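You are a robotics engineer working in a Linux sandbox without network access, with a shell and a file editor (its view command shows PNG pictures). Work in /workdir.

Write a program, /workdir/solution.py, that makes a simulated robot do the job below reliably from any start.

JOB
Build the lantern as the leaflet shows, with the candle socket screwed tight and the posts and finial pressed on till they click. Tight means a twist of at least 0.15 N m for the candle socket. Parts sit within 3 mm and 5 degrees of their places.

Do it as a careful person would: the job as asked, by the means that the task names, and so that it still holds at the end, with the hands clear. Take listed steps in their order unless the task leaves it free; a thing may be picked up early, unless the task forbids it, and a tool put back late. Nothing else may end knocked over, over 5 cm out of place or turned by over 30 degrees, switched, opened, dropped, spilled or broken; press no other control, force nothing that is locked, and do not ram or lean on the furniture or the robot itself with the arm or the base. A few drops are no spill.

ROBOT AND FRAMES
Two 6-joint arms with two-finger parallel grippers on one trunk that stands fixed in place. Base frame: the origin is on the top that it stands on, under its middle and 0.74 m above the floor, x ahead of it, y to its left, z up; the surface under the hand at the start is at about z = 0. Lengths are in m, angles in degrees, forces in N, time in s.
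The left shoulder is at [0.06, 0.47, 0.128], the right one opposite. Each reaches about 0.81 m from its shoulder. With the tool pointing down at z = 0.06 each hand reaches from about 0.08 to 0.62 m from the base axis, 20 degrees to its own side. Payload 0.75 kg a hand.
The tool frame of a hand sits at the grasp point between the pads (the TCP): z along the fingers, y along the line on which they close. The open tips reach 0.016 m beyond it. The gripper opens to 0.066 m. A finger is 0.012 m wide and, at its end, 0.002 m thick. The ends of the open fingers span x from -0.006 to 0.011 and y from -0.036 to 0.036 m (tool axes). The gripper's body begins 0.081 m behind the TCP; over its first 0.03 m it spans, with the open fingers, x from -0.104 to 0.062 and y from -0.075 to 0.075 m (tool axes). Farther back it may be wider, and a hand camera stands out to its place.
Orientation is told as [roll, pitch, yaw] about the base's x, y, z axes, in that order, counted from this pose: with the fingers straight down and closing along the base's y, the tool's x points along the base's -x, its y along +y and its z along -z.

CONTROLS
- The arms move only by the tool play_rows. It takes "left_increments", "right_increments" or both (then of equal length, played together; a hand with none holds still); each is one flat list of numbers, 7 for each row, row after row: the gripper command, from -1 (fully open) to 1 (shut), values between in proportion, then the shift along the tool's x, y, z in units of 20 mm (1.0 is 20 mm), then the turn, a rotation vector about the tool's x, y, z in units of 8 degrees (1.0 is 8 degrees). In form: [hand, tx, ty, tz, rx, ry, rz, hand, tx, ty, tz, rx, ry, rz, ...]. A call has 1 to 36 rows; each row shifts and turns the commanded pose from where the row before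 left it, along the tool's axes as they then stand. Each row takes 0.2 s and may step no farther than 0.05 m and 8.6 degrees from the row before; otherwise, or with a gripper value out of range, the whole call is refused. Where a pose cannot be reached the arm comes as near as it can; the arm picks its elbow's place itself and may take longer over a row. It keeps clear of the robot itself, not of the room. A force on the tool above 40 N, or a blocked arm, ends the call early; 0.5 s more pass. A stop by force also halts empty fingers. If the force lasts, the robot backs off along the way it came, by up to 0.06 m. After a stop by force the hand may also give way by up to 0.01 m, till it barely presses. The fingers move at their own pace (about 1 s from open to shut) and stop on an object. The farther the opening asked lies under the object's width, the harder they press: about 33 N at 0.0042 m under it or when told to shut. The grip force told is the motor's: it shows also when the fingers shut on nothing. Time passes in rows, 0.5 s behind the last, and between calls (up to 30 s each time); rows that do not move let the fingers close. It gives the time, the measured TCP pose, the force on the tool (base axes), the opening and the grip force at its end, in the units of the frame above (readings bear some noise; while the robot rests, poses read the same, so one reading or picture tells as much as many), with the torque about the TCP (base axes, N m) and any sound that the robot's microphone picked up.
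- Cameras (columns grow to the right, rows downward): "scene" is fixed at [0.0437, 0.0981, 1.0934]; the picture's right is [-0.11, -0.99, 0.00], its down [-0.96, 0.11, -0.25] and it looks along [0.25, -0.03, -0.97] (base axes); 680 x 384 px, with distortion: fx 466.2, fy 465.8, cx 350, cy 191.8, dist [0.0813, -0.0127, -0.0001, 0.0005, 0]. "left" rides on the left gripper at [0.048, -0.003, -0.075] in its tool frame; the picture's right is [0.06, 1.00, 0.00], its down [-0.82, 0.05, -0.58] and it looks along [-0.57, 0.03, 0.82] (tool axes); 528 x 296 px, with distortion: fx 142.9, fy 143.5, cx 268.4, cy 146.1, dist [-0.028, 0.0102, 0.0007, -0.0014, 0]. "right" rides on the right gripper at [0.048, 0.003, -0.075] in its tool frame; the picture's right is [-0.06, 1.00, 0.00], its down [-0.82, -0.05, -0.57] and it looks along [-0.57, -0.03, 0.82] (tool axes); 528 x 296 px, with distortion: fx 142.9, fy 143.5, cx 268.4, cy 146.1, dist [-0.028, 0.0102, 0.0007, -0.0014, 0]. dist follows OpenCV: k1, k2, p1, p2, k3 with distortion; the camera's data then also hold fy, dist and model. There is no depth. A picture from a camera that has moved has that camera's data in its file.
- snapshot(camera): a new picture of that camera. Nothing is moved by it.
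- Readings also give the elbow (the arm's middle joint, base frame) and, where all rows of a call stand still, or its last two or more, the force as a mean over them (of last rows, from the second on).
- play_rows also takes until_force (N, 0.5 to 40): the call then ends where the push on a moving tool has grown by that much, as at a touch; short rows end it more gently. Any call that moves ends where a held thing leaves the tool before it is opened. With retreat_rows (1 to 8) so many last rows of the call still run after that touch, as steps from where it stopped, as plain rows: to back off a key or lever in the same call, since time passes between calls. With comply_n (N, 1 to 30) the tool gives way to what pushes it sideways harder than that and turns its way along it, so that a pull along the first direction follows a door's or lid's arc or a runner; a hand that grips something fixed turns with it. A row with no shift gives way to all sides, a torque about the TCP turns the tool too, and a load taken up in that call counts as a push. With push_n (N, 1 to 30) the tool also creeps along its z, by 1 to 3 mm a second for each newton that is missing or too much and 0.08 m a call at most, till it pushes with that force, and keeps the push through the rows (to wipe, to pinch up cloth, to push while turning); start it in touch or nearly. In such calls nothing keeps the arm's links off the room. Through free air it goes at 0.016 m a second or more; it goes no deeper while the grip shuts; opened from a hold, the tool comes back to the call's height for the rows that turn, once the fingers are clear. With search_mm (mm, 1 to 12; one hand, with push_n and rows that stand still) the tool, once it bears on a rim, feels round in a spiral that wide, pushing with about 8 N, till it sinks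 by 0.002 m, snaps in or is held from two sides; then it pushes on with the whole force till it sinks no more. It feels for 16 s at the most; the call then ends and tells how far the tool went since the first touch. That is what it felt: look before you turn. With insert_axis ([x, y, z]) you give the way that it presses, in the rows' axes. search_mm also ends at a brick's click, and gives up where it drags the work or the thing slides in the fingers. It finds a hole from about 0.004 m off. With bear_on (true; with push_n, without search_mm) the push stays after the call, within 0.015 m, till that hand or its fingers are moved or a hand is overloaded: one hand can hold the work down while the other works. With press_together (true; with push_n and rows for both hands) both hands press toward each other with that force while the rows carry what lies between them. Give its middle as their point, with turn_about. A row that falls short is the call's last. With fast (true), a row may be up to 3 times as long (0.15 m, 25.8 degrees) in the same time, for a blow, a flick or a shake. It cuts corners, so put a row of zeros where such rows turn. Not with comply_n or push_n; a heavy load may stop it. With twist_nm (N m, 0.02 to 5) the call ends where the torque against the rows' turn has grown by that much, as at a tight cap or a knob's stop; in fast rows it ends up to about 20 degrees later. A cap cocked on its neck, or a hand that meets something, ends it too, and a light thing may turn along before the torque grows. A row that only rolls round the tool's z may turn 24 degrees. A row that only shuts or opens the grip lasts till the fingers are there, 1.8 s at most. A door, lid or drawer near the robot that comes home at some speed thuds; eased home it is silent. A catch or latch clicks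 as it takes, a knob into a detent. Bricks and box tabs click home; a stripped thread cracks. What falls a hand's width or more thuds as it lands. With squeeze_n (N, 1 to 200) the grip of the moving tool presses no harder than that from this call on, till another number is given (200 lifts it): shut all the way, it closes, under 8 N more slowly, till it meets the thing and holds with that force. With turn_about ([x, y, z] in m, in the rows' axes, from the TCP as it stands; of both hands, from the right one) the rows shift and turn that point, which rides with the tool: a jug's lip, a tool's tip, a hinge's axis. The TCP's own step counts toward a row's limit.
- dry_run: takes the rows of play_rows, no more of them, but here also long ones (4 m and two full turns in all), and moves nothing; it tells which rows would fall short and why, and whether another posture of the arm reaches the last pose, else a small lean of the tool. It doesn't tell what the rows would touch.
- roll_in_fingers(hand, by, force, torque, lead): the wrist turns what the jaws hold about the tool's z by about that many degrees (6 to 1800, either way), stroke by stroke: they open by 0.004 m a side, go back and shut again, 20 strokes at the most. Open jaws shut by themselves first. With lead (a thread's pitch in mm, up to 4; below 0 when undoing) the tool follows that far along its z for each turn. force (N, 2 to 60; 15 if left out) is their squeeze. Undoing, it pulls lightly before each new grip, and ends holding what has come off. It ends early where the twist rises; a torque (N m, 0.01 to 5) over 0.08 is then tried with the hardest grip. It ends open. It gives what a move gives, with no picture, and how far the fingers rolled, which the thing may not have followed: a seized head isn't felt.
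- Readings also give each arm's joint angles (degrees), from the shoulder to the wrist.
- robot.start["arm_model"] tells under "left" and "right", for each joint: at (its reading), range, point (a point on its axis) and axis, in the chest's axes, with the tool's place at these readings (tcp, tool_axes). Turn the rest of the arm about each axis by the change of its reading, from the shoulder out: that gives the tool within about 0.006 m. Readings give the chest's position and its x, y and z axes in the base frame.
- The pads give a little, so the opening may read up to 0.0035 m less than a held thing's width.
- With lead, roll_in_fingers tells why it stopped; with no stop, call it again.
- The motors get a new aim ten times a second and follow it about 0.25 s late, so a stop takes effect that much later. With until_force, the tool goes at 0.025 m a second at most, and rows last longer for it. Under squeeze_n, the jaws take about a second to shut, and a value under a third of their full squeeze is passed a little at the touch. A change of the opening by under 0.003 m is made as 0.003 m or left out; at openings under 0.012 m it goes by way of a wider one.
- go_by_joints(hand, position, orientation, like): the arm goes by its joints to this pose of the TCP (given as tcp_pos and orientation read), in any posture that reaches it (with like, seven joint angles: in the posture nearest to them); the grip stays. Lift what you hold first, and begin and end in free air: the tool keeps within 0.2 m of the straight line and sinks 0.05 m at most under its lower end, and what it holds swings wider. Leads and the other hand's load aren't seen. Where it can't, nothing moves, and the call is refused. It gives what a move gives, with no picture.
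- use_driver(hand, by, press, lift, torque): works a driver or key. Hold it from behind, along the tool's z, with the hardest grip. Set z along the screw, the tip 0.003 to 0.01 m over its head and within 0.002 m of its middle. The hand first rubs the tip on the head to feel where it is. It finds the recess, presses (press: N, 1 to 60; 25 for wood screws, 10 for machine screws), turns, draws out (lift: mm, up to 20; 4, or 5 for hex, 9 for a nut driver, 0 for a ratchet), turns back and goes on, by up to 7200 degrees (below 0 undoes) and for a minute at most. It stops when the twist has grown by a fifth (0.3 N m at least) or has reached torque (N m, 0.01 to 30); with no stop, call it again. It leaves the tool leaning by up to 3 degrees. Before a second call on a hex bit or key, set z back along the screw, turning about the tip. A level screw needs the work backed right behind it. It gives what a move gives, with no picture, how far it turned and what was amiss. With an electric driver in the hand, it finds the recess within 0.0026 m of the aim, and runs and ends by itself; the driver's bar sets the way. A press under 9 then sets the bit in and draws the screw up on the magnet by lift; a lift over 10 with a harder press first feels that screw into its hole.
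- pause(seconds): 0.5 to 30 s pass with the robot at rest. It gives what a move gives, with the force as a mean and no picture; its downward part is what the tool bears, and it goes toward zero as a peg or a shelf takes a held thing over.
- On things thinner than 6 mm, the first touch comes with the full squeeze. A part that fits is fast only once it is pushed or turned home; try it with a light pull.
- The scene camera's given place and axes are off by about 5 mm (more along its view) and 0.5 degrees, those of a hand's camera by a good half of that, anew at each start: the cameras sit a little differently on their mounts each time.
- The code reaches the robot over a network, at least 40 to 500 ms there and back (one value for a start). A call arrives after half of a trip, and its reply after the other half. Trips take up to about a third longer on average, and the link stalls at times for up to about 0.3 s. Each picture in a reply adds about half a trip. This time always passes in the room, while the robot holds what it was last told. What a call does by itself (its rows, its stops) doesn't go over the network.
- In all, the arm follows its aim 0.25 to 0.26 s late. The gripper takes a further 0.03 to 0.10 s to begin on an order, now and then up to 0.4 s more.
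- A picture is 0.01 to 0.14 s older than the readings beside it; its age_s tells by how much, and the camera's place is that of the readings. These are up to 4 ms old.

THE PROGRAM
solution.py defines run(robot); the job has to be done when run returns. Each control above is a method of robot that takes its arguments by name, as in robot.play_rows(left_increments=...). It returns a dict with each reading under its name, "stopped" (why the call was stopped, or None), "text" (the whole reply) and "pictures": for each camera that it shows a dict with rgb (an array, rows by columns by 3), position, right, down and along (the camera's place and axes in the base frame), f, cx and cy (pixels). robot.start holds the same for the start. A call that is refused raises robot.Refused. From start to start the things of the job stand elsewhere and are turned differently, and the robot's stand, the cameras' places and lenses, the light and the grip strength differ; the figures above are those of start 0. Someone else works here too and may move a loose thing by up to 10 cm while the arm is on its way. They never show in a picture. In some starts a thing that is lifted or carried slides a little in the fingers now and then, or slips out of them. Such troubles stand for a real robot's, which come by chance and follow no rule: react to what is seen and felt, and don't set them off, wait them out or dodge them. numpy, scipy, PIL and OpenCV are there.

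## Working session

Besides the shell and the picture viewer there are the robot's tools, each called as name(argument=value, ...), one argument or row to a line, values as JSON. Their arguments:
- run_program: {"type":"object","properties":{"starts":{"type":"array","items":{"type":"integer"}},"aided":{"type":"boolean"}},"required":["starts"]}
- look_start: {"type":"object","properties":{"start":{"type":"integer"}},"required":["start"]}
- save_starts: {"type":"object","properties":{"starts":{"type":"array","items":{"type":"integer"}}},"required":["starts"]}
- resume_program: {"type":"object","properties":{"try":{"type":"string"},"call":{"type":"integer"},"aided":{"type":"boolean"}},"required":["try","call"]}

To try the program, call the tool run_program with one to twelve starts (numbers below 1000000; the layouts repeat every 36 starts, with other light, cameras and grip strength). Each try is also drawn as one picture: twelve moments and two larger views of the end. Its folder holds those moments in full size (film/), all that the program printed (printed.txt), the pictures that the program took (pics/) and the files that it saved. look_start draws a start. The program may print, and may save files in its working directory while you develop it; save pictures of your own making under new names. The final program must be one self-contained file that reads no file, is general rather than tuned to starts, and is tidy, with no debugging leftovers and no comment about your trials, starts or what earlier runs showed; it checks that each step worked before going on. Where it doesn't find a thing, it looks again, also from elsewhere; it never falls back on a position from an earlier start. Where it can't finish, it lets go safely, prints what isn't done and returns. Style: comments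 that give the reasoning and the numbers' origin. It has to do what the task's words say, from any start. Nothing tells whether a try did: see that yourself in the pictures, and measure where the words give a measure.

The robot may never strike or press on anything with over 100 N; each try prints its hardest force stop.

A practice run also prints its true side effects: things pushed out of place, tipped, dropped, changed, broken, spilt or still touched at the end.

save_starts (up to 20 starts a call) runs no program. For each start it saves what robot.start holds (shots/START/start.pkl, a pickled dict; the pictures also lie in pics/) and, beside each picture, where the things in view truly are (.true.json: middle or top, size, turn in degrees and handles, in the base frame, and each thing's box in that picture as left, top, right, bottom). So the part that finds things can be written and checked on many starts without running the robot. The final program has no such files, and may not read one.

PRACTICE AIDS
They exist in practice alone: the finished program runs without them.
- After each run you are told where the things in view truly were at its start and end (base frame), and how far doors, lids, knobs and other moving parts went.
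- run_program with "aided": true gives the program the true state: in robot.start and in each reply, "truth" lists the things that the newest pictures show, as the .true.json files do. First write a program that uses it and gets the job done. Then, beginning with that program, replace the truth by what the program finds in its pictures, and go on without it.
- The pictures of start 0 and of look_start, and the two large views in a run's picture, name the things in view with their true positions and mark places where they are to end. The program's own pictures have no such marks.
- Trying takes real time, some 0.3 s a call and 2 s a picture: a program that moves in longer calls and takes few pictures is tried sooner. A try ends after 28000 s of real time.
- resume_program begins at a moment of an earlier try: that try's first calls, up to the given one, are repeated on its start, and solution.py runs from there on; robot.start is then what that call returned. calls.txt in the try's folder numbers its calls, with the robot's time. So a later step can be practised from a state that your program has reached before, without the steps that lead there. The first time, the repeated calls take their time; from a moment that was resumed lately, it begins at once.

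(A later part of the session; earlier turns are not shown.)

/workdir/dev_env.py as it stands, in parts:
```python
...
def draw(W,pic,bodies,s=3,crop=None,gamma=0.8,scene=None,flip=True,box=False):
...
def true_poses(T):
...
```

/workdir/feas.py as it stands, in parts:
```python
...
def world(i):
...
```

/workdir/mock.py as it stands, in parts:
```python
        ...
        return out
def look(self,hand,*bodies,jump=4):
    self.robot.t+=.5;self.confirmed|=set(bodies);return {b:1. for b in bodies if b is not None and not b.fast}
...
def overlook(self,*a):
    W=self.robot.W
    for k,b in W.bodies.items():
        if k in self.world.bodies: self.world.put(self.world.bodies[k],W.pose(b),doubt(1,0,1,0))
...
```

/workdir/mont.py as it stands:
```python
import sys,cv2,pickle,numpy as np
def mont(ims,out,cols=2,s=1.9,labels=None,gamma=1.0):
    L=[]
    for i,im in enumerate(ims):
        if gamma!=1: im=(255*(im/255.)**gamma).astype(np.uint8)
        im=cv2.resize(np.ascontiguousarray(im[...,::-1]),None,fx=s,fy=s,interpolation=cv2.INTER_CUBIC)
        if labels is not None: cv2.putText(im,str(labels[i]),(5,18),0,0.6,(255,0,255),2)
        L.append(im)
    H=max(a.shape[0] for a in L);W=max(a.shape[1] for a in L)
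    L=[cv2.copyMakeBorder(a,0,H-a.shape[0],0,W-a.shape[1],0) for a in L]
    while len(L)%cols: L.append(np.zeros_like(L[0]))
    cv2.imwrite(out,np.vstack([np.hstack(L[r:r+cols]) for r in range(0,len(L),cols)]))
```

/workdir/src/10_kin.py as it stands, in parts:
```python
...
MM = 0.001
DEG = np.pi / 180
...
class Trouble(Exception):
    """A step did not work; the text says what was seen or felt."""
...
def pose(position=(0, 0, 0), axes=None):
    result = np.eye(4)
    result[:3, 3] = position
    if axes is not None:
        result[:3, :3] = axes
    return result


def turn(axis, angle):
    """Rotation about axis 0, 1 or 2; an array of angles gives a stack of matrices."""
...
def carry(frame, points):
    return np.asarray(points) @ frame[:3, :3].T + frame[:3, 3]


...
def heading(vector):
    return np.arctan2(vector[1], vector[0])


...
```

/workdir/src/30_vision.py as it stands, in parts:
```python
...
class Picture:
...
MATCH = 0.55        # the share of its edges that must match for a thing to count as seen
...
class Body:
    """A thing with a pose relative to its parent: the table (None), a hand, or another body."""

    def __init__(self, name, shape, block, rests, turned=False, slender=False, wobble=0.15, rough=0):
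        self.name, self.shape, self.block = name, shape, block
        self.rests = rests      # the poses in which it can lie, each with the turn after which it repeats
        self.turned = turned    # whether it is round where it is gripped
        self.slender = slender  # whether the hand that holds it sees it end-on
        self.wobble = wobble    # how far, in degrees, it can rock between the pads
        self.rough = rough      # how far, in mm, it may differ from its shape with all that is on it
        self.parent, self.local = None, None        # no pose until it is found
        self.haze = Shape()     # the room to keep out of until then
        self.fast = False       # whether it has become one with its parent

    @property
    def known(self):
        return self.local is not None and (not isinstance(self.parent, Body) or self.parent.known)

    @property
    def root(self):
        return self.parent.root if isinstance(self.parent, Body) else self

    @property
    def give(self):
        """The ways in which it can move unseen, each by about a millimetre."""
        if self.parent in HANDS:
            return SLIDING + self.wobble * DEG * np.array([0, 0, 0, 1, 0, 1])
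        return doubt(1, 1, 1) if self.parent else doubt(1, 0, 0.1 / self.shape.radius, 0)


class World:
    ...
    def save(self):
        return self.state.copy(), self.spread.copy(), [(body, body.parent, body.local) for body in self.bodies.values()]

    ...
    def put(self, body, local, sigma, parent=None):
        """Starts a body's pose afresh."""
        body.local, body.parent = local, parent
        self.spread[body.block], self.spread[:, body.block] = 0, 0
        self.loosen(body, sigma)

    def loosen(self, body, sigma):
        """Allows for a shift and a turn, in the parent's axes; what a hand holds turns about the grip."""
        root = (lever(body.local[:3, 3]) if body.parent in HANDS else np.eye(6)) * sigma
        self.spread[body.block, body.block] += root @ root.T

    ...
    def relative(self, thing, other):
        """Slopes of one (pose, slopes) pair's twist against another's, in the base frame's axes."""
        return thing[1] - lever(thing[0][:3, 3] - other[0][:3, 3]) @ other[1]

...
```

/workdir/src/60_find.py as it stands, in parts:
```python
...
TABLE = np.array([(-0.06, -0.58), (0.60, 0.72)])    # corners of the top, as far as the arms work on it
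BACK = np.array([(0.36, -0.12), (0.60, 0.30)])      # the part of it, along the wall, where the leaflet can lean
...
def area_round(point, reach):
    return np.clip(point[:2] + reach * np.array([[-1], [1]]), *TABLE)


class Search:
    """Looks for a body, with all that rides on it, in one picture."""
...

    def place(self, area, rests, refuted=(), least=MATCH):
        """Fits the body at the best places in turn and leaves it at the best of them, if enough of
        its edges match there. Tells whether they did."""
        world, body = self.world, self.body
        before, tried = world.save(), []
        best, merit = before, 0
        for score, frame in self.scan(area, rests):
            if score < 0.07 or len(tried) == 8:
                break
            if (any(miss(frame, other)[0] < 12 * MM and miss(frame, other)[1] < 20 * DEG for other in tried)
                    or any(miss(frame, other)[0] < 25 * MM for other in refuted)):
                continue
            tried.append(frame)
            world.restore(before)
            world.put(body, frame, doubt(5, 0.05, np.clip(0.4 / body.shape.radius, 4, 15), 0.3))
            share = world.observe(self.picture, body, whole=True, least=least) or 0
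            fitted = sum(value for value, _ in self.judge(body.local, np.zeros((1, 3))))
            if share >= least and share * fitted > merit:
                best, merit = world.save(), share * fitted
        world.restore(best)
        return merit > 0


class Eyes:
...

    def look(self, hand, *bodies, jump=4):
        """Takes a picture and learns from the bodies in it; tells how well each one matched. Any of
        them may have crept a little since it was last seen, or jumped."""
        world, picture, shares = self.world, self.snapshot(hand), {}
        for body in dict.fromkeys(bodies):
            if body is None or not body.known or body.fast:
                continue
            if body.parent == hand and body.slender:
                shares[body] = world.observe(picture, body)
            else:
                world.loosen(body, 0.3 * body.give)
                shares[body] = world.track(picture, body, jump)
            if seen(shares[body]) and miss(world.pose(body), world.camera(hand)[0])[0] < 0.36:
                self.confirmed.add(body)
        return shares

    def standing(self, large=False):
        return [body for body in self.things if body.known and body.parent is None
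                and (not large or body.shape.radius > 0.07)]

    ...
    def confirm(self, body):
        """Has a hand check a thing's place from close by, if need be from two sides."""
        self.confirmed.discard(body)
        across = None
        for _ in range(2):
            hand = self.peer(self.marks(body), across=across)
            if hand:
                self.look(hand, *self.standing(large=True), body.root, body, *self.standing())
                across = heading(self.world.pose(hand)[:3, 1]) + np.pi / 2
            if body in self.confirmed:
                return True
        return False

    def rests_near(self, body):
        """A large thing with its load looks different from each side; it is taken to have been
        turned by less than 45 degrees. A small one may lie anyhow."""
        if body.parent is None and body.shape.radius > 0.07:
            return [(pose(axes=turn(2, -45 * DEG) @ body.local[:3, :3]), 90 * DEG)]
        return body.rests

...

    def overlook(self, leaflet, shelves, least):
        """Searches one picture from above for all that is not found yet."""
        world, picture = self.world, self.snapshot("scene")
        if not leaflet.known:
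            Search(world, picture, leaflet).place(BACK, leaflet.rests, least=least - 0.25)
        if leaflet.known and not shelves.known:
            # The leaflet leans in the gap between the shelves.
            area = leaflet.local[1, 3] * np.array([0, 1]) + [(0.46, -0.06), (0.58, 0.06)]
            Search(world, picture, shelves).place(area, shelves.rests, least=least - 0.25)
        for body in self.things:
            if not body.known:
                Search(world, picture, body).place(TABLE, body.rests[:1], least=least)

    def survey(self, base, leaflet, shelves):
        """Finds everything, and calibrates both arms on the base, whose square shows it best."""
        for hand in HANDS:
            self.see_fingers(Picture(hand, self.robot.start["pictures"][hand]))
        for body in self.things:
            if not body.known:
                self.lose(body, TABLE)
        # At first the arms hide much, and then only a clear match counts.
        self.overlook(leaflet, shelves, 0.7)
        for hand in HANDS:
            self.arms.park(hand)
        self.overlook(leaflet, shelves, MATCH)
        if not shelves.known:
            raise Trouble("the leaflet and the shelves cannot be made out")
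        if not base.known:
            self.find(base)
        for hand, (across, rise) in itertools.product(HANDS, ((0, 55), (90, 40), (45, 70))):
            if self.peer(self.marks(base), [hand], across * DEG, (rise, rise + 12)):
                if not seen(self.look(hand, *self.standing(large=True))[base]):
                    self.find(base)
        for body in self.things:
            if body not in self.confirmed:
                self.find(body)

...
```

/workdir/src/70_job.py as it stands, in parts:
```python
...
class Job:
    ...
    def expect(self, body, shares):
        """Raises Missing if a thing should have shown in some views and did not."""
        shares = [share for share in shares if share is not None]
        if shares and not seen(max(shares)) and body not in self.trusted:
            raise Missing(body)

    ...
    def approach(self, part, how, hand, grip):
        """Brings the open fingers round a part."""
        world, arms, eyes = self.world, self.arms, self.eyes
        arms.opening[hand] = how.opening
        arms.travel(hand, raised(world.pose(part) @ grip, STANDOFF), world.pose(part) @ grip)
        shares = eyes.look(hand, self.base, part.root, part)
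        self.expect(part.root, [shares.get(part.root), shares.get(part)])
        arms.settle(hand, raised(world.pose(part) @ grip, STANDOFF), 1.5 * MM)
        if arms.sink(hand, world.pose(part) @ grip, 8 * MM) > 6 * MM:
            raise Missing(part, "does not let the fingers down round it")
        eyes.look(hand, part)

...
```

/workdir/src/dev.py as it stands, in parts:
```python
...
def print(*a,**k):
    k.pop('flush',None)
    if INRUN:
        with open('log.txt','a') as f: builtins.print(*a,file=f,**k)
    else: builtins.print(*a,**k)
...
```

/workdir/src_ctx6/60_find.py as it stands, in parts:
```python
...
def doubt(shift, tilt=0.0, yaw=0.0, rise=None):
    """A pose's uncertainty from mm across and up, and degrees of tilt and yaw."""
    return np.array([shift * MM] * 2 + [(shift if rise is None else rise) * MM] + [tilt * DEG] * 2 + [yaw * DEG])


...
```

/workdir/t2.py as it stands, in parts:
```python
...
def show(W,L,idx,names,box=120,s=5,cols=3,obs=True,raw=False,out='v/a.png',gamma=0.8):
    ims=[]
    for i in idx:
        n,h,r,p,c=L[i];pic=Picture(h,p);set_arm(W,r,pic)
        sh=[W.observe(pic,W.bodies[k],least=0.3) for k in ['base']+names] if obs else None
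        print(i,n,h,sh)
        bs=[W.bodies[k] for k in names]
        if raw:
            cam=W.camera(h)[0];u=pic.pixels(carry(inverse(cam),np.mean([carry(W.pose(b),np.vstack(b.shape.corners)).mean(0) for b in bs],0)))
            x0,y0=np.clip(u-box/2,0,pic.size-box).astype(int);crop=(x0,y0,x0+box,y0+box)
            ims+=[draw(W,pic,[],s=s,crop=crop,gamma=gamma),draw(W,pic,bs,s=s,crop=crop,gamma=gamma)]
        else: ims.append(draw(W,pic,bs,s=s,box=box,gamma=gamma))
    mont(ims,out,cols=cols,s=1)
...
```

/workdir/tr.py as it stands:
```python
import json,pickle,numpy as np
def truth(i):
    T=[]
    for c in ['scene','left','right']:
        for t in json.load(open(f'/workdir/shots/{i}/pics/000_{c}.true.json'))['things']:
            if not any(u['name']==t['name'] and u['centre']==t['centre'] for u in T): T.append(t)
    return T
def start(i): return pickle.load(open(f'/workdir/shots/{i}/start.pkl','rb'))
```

```bash
cd /workdir && export OMP_NUM_THREADS=1 OPENBLAS_NUM_THREADS=1; cat > tf3.py <<'E'
from dev_env import *
import os
def sym_err(n,A,B):
    c=(0,0,.018) if n in('socket','finial') else (0,0,0)
    d=np.linalg.norm(carry(A,c)[:2]-carry(B,c)[:2])/MM
    if n in('socket','finial'): return d,np.arccos(np.clip(A[:3,2]@B[:3,2],-1,1))/DEG
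    per={'base':90,'frame':90,'roof':90,'holder':180,'rack':360}.get(n)
    return d,0 if per is None else abs(((heading(A[:3,0])-heading(B[:3,0]))/DEG+per/2)%per-per/2)
for i in map(int,sys.argv[2:]):
    class R:
        start=start(i)
        def snapshot(camera): return R.start
    job=Job(R);w=job.world;T=true_poses(truth(i));t=time.time();job.eyes.overlook(job.leaflet,job.shelves,float(sys.argv[1]));out=[]
    for b in job.eyes.things:
        if not b.known: out.append(b.name+':none')
        elif b.name in T:
            e=sym_err(b.name,w.pose(b),T[b.name])
            if e[0]>32 or e[1]>15: out.append('%s!%.0fmm,%.0fd'%(b.name,*e))
    print(i,[w.pose(b)[:2,3].round(3) if b.known else None for b in(job.leaflet,job.shelves)],' '.join(out),'%.0fs'%(time.time()-t),flush=True)
    cv2.imwrite('v/f%d.png'%i,draw(w,Picture('scene',R.start['pictures']['scene']),[b for b in w.bodies.values() if b.known],s=2)[...,::-1])
E
(timeout 570 python3 tf3.py .7 $(seq 0 17) > f1.txt 2>&1 &) ; timeout 570 python3 tf3.py .7 $(seq 18 35) > f2.txt 2>&1; sleep 5; cat f1.txt f2.txt | sed 's/array//g'
```

```text
0 [([0.562, 0.047]), ([0.553, 0.061])] rack:none socket:none candle:none 81s
1 [([0.498, 0.059]), ([0.542, 0.079])] frame:none finial!8mm,101d dish!586mm,0d 45s
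2 [([0.515, 0.075]), ([0.547, 0.071])] rack:none holder:none finial:none 47s
3 [([0.529, 0.162]), ([0.54 , 0.173])] rack:none 61s
4 [([0.486, 0.019]), ([0.484, 0.026])] finial:none socket!17mm,19d candle!356mm,0d 43s
5 [([0.554, 0.065]), ([0.55, 0.09])] base:none rack:none finial!20mm,161d socket!87mm,143d 34s
6 [([0.478, 0.171]), ([0.549, 0.155])] rack:none socket:none 32s
7 [([0.433, 0.11 ]), ([0.494, 0.119])] rack:none 44s
8 [([0.515, 0.085]), ([0.544, 0.07 ])] dish!363mm,0d 60s
9 [([0.531, 0.061]), ([0.537, 0.06 ])]  45s
10 [([0.554, 0.153]), ([0.549, 0.163])] rack:none holder:none roof:none 41s
  the left arm has no free way
11 dis:l0(1)0 soc:l36(2)-54 swl225 can:l20(0)20 pos:l10(0)10 pos:l10(0)10 pos:l0(0)0 pos:l0(0)0 gre:l30(1)30 blu:l20(1)20 red:l30(1)30 yel:r40(2)40 fra:r25(1)25 roo:r30(2)30 fin:l-8(7) fin:l-8(7)-90 | 811s 203 calls cpu 50
12 dis:l0(1)0 soc:r9(6)9R soc:l-36(2)54 swl225 can:l0(0)0 pos:l30(1)30 pos:l20(0)20 pos:l0(0)0 pos:l0(0)0 gre:l40(1)40 blu:l40(1)40 red:r40(2)40 yel:r50(3)50 fra:r35(2)35 roo:r40(2)40 fin:l4(4)-78 | 840s 211 calls cpu 36
18 [([0.528, 0.069]), ([0.528, 0.068])]  66s
19 [([0.512, 0.044]), ([0.547, 0.066])] frame:none socket!11mm,16d 50s
20 [([0.471, 0.175]), ([0.534, 0.192])] rack:none roof:none socket!379mm,164d dish:none candle:none 40s
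21 [([0.493, 0.082]), ([0.533, 0.079])] frame:none 50s
22 [([0.533, 0.068]), ([0.531, 0.048])] frame:none 53s
23 [([0.527, 0.053]), ([0.536, 0.065])] rack:none roof:none dish!444mm,0d candle!585mm,0d 30s
24 [([0.522, 0.134]), ([0.543, 0.168])] rack:none holder:none roof:none socket!312mm,58d 35s
25 [([0.492, 0.153]), ([0.533, 0.179])] rack:none 47s
26 [([0.572, 0.064]), ([0.566, 0.065])] holder:none 38s
27 [([0.551, 0.078]), ([0.547, 0.07 ])] holder:none candle!366mm,0d 50s
28 [([ 0.49 , -0.062]), ([ 0.538, -0.033])] frame:none socket!12mm,22d candle!115mm,0d 67s
```

```bash
cd /workdir && export OMP_NUM_THREADS=1 OPENBLAS_NUM_THREADS=1; pkill -f mock.py; pkill -f tf3.py; python3 - <<'E'
def sub(f,a,b,n=1):
    s=open(f).read();assert s.count(a)==n,(f,a,s.count(a));open(f,'w').write(s.replace(a,b))
f='src/60_find.py'
sub(f,'''        its edges match there. Tells whether they did."""''','''        its edges match there. Returns the merit of that match, from 0 for none to 1."""''')
sub(f,"        return merit > 0\n","        return merit\n")
f='tf3.py'
sub(f,"for i in map(int,sys.argv[2:]):","""_p=Search.place;M={}
def place(s,*a,**k):
    t=time.time();r=_p(s,*a,**k);M[s.body.name]=(r,time.time()-t);return r
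Search.place=place
for i in map(int,sys.argv[2:]):""")
sub(f,"""            if e[0]>32 or e[1]>15: out.append('%s!%.0fmm,%.0fd'%(b.name,*e))""","""            out.append('%s%s%.0f'%(b.name[:3],'!!' if e[0]>32 else '?' if e[1]>30 else '',M[b.name][0]*100))""")
sub(f,"[w.pose(b)[:2,3].round(3) if b.known else None for b in(job.leaflet,job.shelves)]","[int(M[k][0]*100) for k in('leaflet','shelves')]")
sub(f,"'%.0fs'%(time.time()-t),","'%.0fs'%(time.time()-t),{k[:3]:int(v[1]) for k,v in M.items()} if i in(0,18) else '',")
E
(timeout 575 python3 tf3.py .55 $(seq 0 17) > f1.txt 2>&1 &) ; timeout 575 python3 tf3.py .55 $(seq 18 35) > f2.txt 2>&1; cat f1.txt f2.txt
```

```text
0 [48, 12] bas54 rac19 hol43 fra19 roo25 fin47 soc!!0 dis82 can!!16 56s {'lea': 0, 'she': 0, 'bas': 4, 'rac': 25, 'hol': 12, 'fra': 2, 'roo': 2, 'fin': 2, 'soc': 2, 'dis': 0, 'can': 0}
1 [38, 12] bas68 rac24 hol40 frame:none roo42 fin?12 soc27 dis31 can89 41s 
2 [68, 22] bas66 rac27 hol16 fra16 roo55 finial:none soc66 dis54 can75 45s 
3 [59, 17] bas59 rac28 hol26 fra78 roo55 fin54 soc43 dis68 can49 61s 
4 [62, 15] bas69 rac31 hol58 fra8 roo61 finial:none soc46 dis70 can!!37 46s 
5 [77, 27] base:none rac26 hol44 fra33 roo68 fin?39 soc!!35 dis63 can66 37s 
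6 [96, 26] bas66 rac20 hol40 fra71 roo61 fin44 soc19 dis65 can56 34s 
7 [96, 14] bas60 rac24 hol49 fra83 roo71 fin56 soc38 dis72 can69 47s 
8 [50, 20] bas71 rac11 hol48 fra56 roo35 fin54 soc50 dis!!28 can!!14 62s 
9 [84, 13] bas53 rac27 hol45 fra25 roo67 fin60 soc49 dis69 can54 47s 
10 [96, 15] bas39 rac20 hol23 fra49 roo37 fin52 soc47 dis73 can50 43s 
18 [77, 17] bas62 rac12 hol47 fra34 roo62 fin50 soc44 dis54 can37 44s {'lea': 0, 'she': 0, 'bas': 3, 'rac': 19, 'hol': 9, 'fra': 2, 'roo': 1, 'fin': 2, 'soc': 2, 'dis': 0, 'can': 0}
19 [47, 9] bas58 rac42 hol30 frame:none roo54 fin54 soc46 dis81 can52 47s 
20 [90, 16] bas55 rac28 hol35 fra62 roof:none fin?39 soc30 dis!!32 can!!21 39s 
21 [19, 12] bas64 rac35 hol28 fra10 roo60 fin52 soc32 dis51 can69 49s 
22 [45, 11] bas60 rac25 hol47 frame:none roo62 fin51 soc49 dis57 can53 53s 
23 [94, 25] bas51 rack:none hol55 fra54 roo45 fin53 soc46 dis!!32 can38 33s 
24 [93, 19] bas58 rac27 hol37 fra70 roo45 fin49 soc30 dis44 can79 38s 
25 [82, 13] bas65 rac20 hol48 fra75 roo60 fin59 soc50 dis79 can37 49s 
26 [93, 26] bas68 rac38 hol29 fra24 roo53 fin55 soc67 dis79 can73 42s 
27 [43, 14] bas58 rac20 hol36 fra33 roo43 fin48 soc59 dis64 can71 53s 
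28 [29, 12] bas74 rac54 hol46 frame:none roo66 fin61 soc29 dis72 can!!15 72s 
29 [75, 17] bas52 rack:none hol25 fra51 roof:none fin57 soc45 dis66 can76 47s 
```

```bash
cd /workdir && export OMP_NUM_THREADS=1 OPENBLAS_NUM_THREADS=1; pkill -f tf3.py; python3 - <<'E'
def sub(f,a,b,n=1):
    s=open(f).read();assert s.count(a)==n,(f,a,s.count(a));open(f,'w').write(s.replace(a,b))
f='src/30_vision.py'
sub(f,'''    def loosen(self, body, sigma):''','''    def spot(self, body, frame, sigma, camera):
        """Starts a body's pose afresh, on the table where a camera shows it. If that camera is off,
        the body is off with it."""
        self.put(body, frame, sigma)
        camera = self.camera(camera)
        slopes, ray = self.relative((frame, 0), camera)[:3], frame[:3, 3] - camera[0][:3, 3]
        change = np.eye(len(self.state))
        change[body.block][:3] -= slopes - np.outer(ray / ray[2], slopes[2])
        self.spread = change @ self.spread @ change.T

    def loosen(self, body, sigma):''')
f='src/60_find.py'
sub(f,'''            world.put(body, frame, doubt(5, 0.05, np.clip(0.4 / body.shape.radius, 4, 15), 0.3))''',
'''            world.spot(body, frame, doubt(6, 0.05, np.clip(0.4 / body.shape.radius, 4, 15), 0.3), self.picture.camera)''')
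sub(f,'''    def place(self, area, rests, refuted=(), least=MATCH):''','''    def place(self, area, rests, refuted=(), least=MATCH, merit=0.03):''')
sub(f,'''        its edges match there. Returns the merit of that match, from 0 for none to 1."""''','''        its edges match there and the match has some merit (1 is perfect). Tells whether it did."""''')
sub(f,'''        before, tried = world.save(), []
        best, merit = before, 0
''','''        before = best = world.save()
        tried = []
''')
sub(f,"        return merit\n","        return best is not before\n")
sub(f,'''    def look(self, hand, *bodies, jump=4):
        """Takes a picture and learns from the bodies in it; tells how well each one matched. Any of
        them may have crept a little since it was last seen, or jumped."""''','''    def look(self, hand, *bodies, jump=4, anew=None):
        """Takes a picture and learns from the bodies in it; tells how well each one matched. Any of
        them may have crept a little since it was last seen, or jumped. One may be searched for
        anew round its place: from afar, a small thing's two ends are easily mixed up."""''')
sub(f,'''            if body.parent == hand and body.slender:''','''            if body is anew and body.parent is None and not body.large:
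                Search(world, picture, body).place(area_round(body.local[:3, 3], 0.045), body.rests, merit=0.2)
            if body.parent == hand and body.slender:''')
sub(f,'''    def standing(self, large=False):
        return [body for body in self.things if body.known and body.parent is None
                and (not large or body.shape.radius > 0.07)]''','''    def standing(self, large=False):
        return [body for body in self.things if body.known and body.parent is None and (body.large or not large)]''')
sub(f,'body.root, body, *self.standing())','body.root, body, *self.standing(), anew=body)')
sub(f,'if body.parent is None and body.shape.radius > 0.07:','if body.parent is None and body.large:')
sub(f,'''    def overlook(self, leaflet, shelves, least):
        """Searches one picture from above for all that is not found yet."""''','''    def overlook(self, leaflet, shelves, merit):
        """Searches one picture from above for all that is not found yet. Small things have look-alikes,
        and have to show the given merit; the furniture is partly out of view, and needs few edges."""''')
sub(f,'least=least - 0.25)','least=0.3)',2)
sub(f,'place(TABLE, body.rests[:1], least=least)','place(TABLE, body.rests[:1], merit=merit / 2 if body.large else merit)')
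sub(f,'self.overlook(leaflet, shelves, 0.7)','self.overlook(leaflet, shelves, 0.4)')
sub(f,'self.overlook(leaflet, shelves, MATCH)','self.overlook(leaflet, shelves, 0.15)')
sub('src/30_vision.py','''    @property
    def root(self):''','''    @property
    def large(self):
        return self.shape.radius > 0.07 and not self.slender

    @property
    def root(self):''')
f='src/70_job.py'
sub(f,'''        shares = eyes.look(hand, self.base, part.root, part)
        self.expect(part.root, [shares.get(part.root), shares.get(part)])
''','''        axis = world.pose(part)[:3, 2]
        shares = eyes.look(hand, self.base, part.root, part, anew=part if axis[2] < 0.5 else None)
        self.expect(part.root, [shares.get(part.root), shares.get(part)])
        if axis @ world.pose(part)[:3, 2] < np.cos(15 * DEG):
            raise Trouble(f"the {part.name} lies otherwise than it seemed")
''')
sub('mock.py','def look(self,hand,*bodies,jump=4):','def look(self,hand,*bodies,**k):')
E
python3 mock.py 11 | cut -c1-250; python3 - <<'E'
from dev_env import *
class R:
    start=start(9)
    def snapshot(camera): return R.start
job=Job(R);w=job.world;job.eyes.overlook(job.leaflet,job.shelves,.4);T=true_poses(truth(9))
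for b in job.eyes.things+[job.leaflet,job.shelves]:
    if b.known: print(b.name,np.sqrt(np.diag(w.spread)[b.block][:2])*1e3,(w.pose(b)-T[b.name])[:2,3]*1e3 if b.name in T else '')
print(np.sqrt(np.diag(w.spread)[w.mount['scene']]),w.state[w.mount['scene']])
E
python3 build.py dev
```

```text
  the left arm has no free way
11 dis:l0(1)0 soc:l36(2)-54 swl225 can:l20(0)20 pos:l10(0)10 pos:l10(0)10 pos:l0(0)0 pos:l0(0)0 gre:l30(1)30 blu:l20(1)20 red:l30(1)30 yel:r40(2)40 fra:r25(1)25 roo:r30(2)30 fin:l-8(7) fin:l-8(7)-90 | 811s 203 calls cpu 43
base [7.1851 7.9215] [19.1215  6.9688]
rack [6.856  8.0218] [16.9234  6.4426]
holder [8.0665 8.8567] [20.8845  5.9898]
frame [7.06   8.7639] [14.8935  5.8033]
roof [6.7104 7.3018] [16.3207  9.483 ]
finial [7.8639 8.1311] [20.588   7.9649]
socket [8.1074 7.9281] [23.1415  6.7973]
dish [7.2886 7.4454] [19.7113  8.969 ]
candle [7.5986 8.9378] [20.3642  6.2966]
leaflet [8.1131 9.9144] 
shelves [8.0697 9.9346] 
[0.005  0.005  0.0027 0.0034 0.0034 0.0083] [ 0.      0.     -0.0021  0.0053 -0.003  -0.002 ]
2276 lines
```

```bash
cd /workdir && export OMP_NUM_THREADS=1 OPENBLAS_NUM_THREADS=1; cat > t24.py <<'E'
from dev_env import *
for i in map(int,sys.argv[1:]):
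    class R:
        start=start(i)
        def snapshot(camera): return R.start
    T=true_poses(truth(i));out=[]
    for mode in(0,1):
        job=Job(R);w=job.world;pic=Picture('scene',R.start['pictures']['scene'])
        if mode==0: blk=w.mount['scene'];w.spread[blk,blk]*=1e-4
        else:
            for b in(job.leaflet,): Search(w,pic,b).place(BACK,b.rests,least=.3)
            Search(w,pic,job.shelves).place(job.leaflet.local[1, 3] * np.array([0, 1]) + [(0.46, -0.06), (0.58, 0.06)],job.shelves.rests,least=.3)
        for b in job.eyes.things[:5]:
            if b.name in T: Search(w,pic,b).place(area_round(T[b.name][:3,3],.04),[(pose(axes=turn(2,-.1)@T[b.name][:3,:3]),.2)],merit=.2)
        E=[(w.pose(b)-T[b.name])[:2,3]*1e3 for b in job.eyes.things[:5] if b.known];b=next(b for b in job.eyes.things if b.known)
        out.append('%s sd %s'%(np.mean(E,0).round(0),(np.sqrt(np.diag(w.spread)[b.block][:2])*1e3).round(0)))
    print(i,*out,(w.state[w.mount['scene']]/np.array([MM]*3+[DEG]*3)).round(1),flush=True)
E
(python3 t24.py 1 2 3 6 7 9 10 > f1.txt &); python3 t24.py 11 12 13 15 16 17 18 > f2.txt; sleep 3; cat f1.txt f2.txt
```

```text
1 [-2.  7.] sd [1. 1.] [-8.  6.] sd [7. 7.] [ 0.   0.   0.  -0.   0.3  0.1]
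2 [ 6. -1.] sd [1. 1.] [12.  5.] sd [8. 8.] [ 0.   0.  -0.7  0.2 -0.2  0. ]
3 [2. 5.] sd [1. 1.] [5. 6.] sd [6. 6.] [ 0.   0.  -9.1  0.1 -0.3  0.2]
6 [  6. -12.] sd [1. 1.] [ 0. -5.] sd [7. 7.] [ 0.   0.  -2.1  0.4  0.3 -0.1]
7 [4. 2.] sd [1. 1.] [1. 6.] sd [7. 7.] [ 0.   0.  -3.4  0.1  0.1  0.2]
9 [13.  1.] sd [1. 1.] [17.  9.] sd [7. 8.] [ 0.   0.  -2.6  0.3 -0.2  0.2]
10 [ 0. -6.] sd [1. 1.] [-5.  3.] sd [8. 7.] [0.  0.  3.2 0.3 0.3 0.1]
11 [-2.  3.] sd [1. 1.] [6. 5.] sd [6. 7.] [ 0.   0.  -5.5  0.1 -0.5 -0. ]
12 [4. 5.] sd [1. 1.] [5. 6.] sd [6. 6.] [ 0.   0.  -8.7  0.  -0.2  0.2]
13 [  2. -10.] sd [1. 1.] [ 4. -3.] sd [6. 7.] [  0.    0.  -10.2   0.4  -0.2   0.1]
15 [4. 1.] sd [1. 1.] [5. 0.] sd [7. 7.] [ 0.   0.   4.6 -0.  -0.  -0.1]
16 [ -3. -13.] sd [1. 1.] [-2. -3.] sd [7. 7.] [ 0.   0.  -4.7  0.5 -0.1 -0.1]
17 [-4.  4.] sd [1. 1.] [-4.  2.] sd [7. 8.] [ 0.   0.  -5.7 -0.1 -0.1  0.1]
18 [6. 6.] sd [1. 1.] [3. 8.] sd [8. 8.] [0.  0.  1.8 0.  0.1 0.2]
```

```bash
cd /workdir && ls && wc -l src/*.py && cat build.py
```

```text
__pycache__
build.py
cal1.pkl
cal1.py
cal2.py
cal3.py
cal4.py
dev_env.py
f1.txt
f2.txt
fd.py
feas.py
fitdims.py
geo0.py
lg.py
lib0.py
lk.py
mock.py
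mont.py
pal.py
pics
reach.py
rect.py
rp.py
runs
rv.py
shots
solution.py
src
src_ctx6
start0
t1.py
t10.py
t11.py
t12.py
t13.py
t14.py
t15.py
t16.py
t17.py
t18.py
t19.py
t2.py
t20.py
t21.py
t22.py
t23.py
t24.py
t3.py
t4.py
t5.py
t6.py
t7.py
t8.py
t9.py
tf.py
tf2.py
tf3.py
tr.py
up.py
v
vis0.py
vv.pkl
   194 src/10_kin.py
   291 src/20_shapes.py
   498 src/30_vision.py
   306 src/40_motion.py
   184 src/50_plan.py
   252 src/60_find.py
   408 src/70_job.py
   135 src/dev.py
   109 src/exp.py
    19 src/hyst.py
    18 src/wide.py
  2414 total
import glob,sys
parts=sorted(glob.glob('/workdir/src/[0-9]*.py'))+['/workdir/src/%s.py'%a for a in sys.argv[1:]]
s='\n\n'.join(open(p).read().strip('\n')+'\n' for p in parts)
compile(s,'solution.py','exec');open('/workdir/solution.py','w').write(s);print(len(s.splitlines()),'lines')
```

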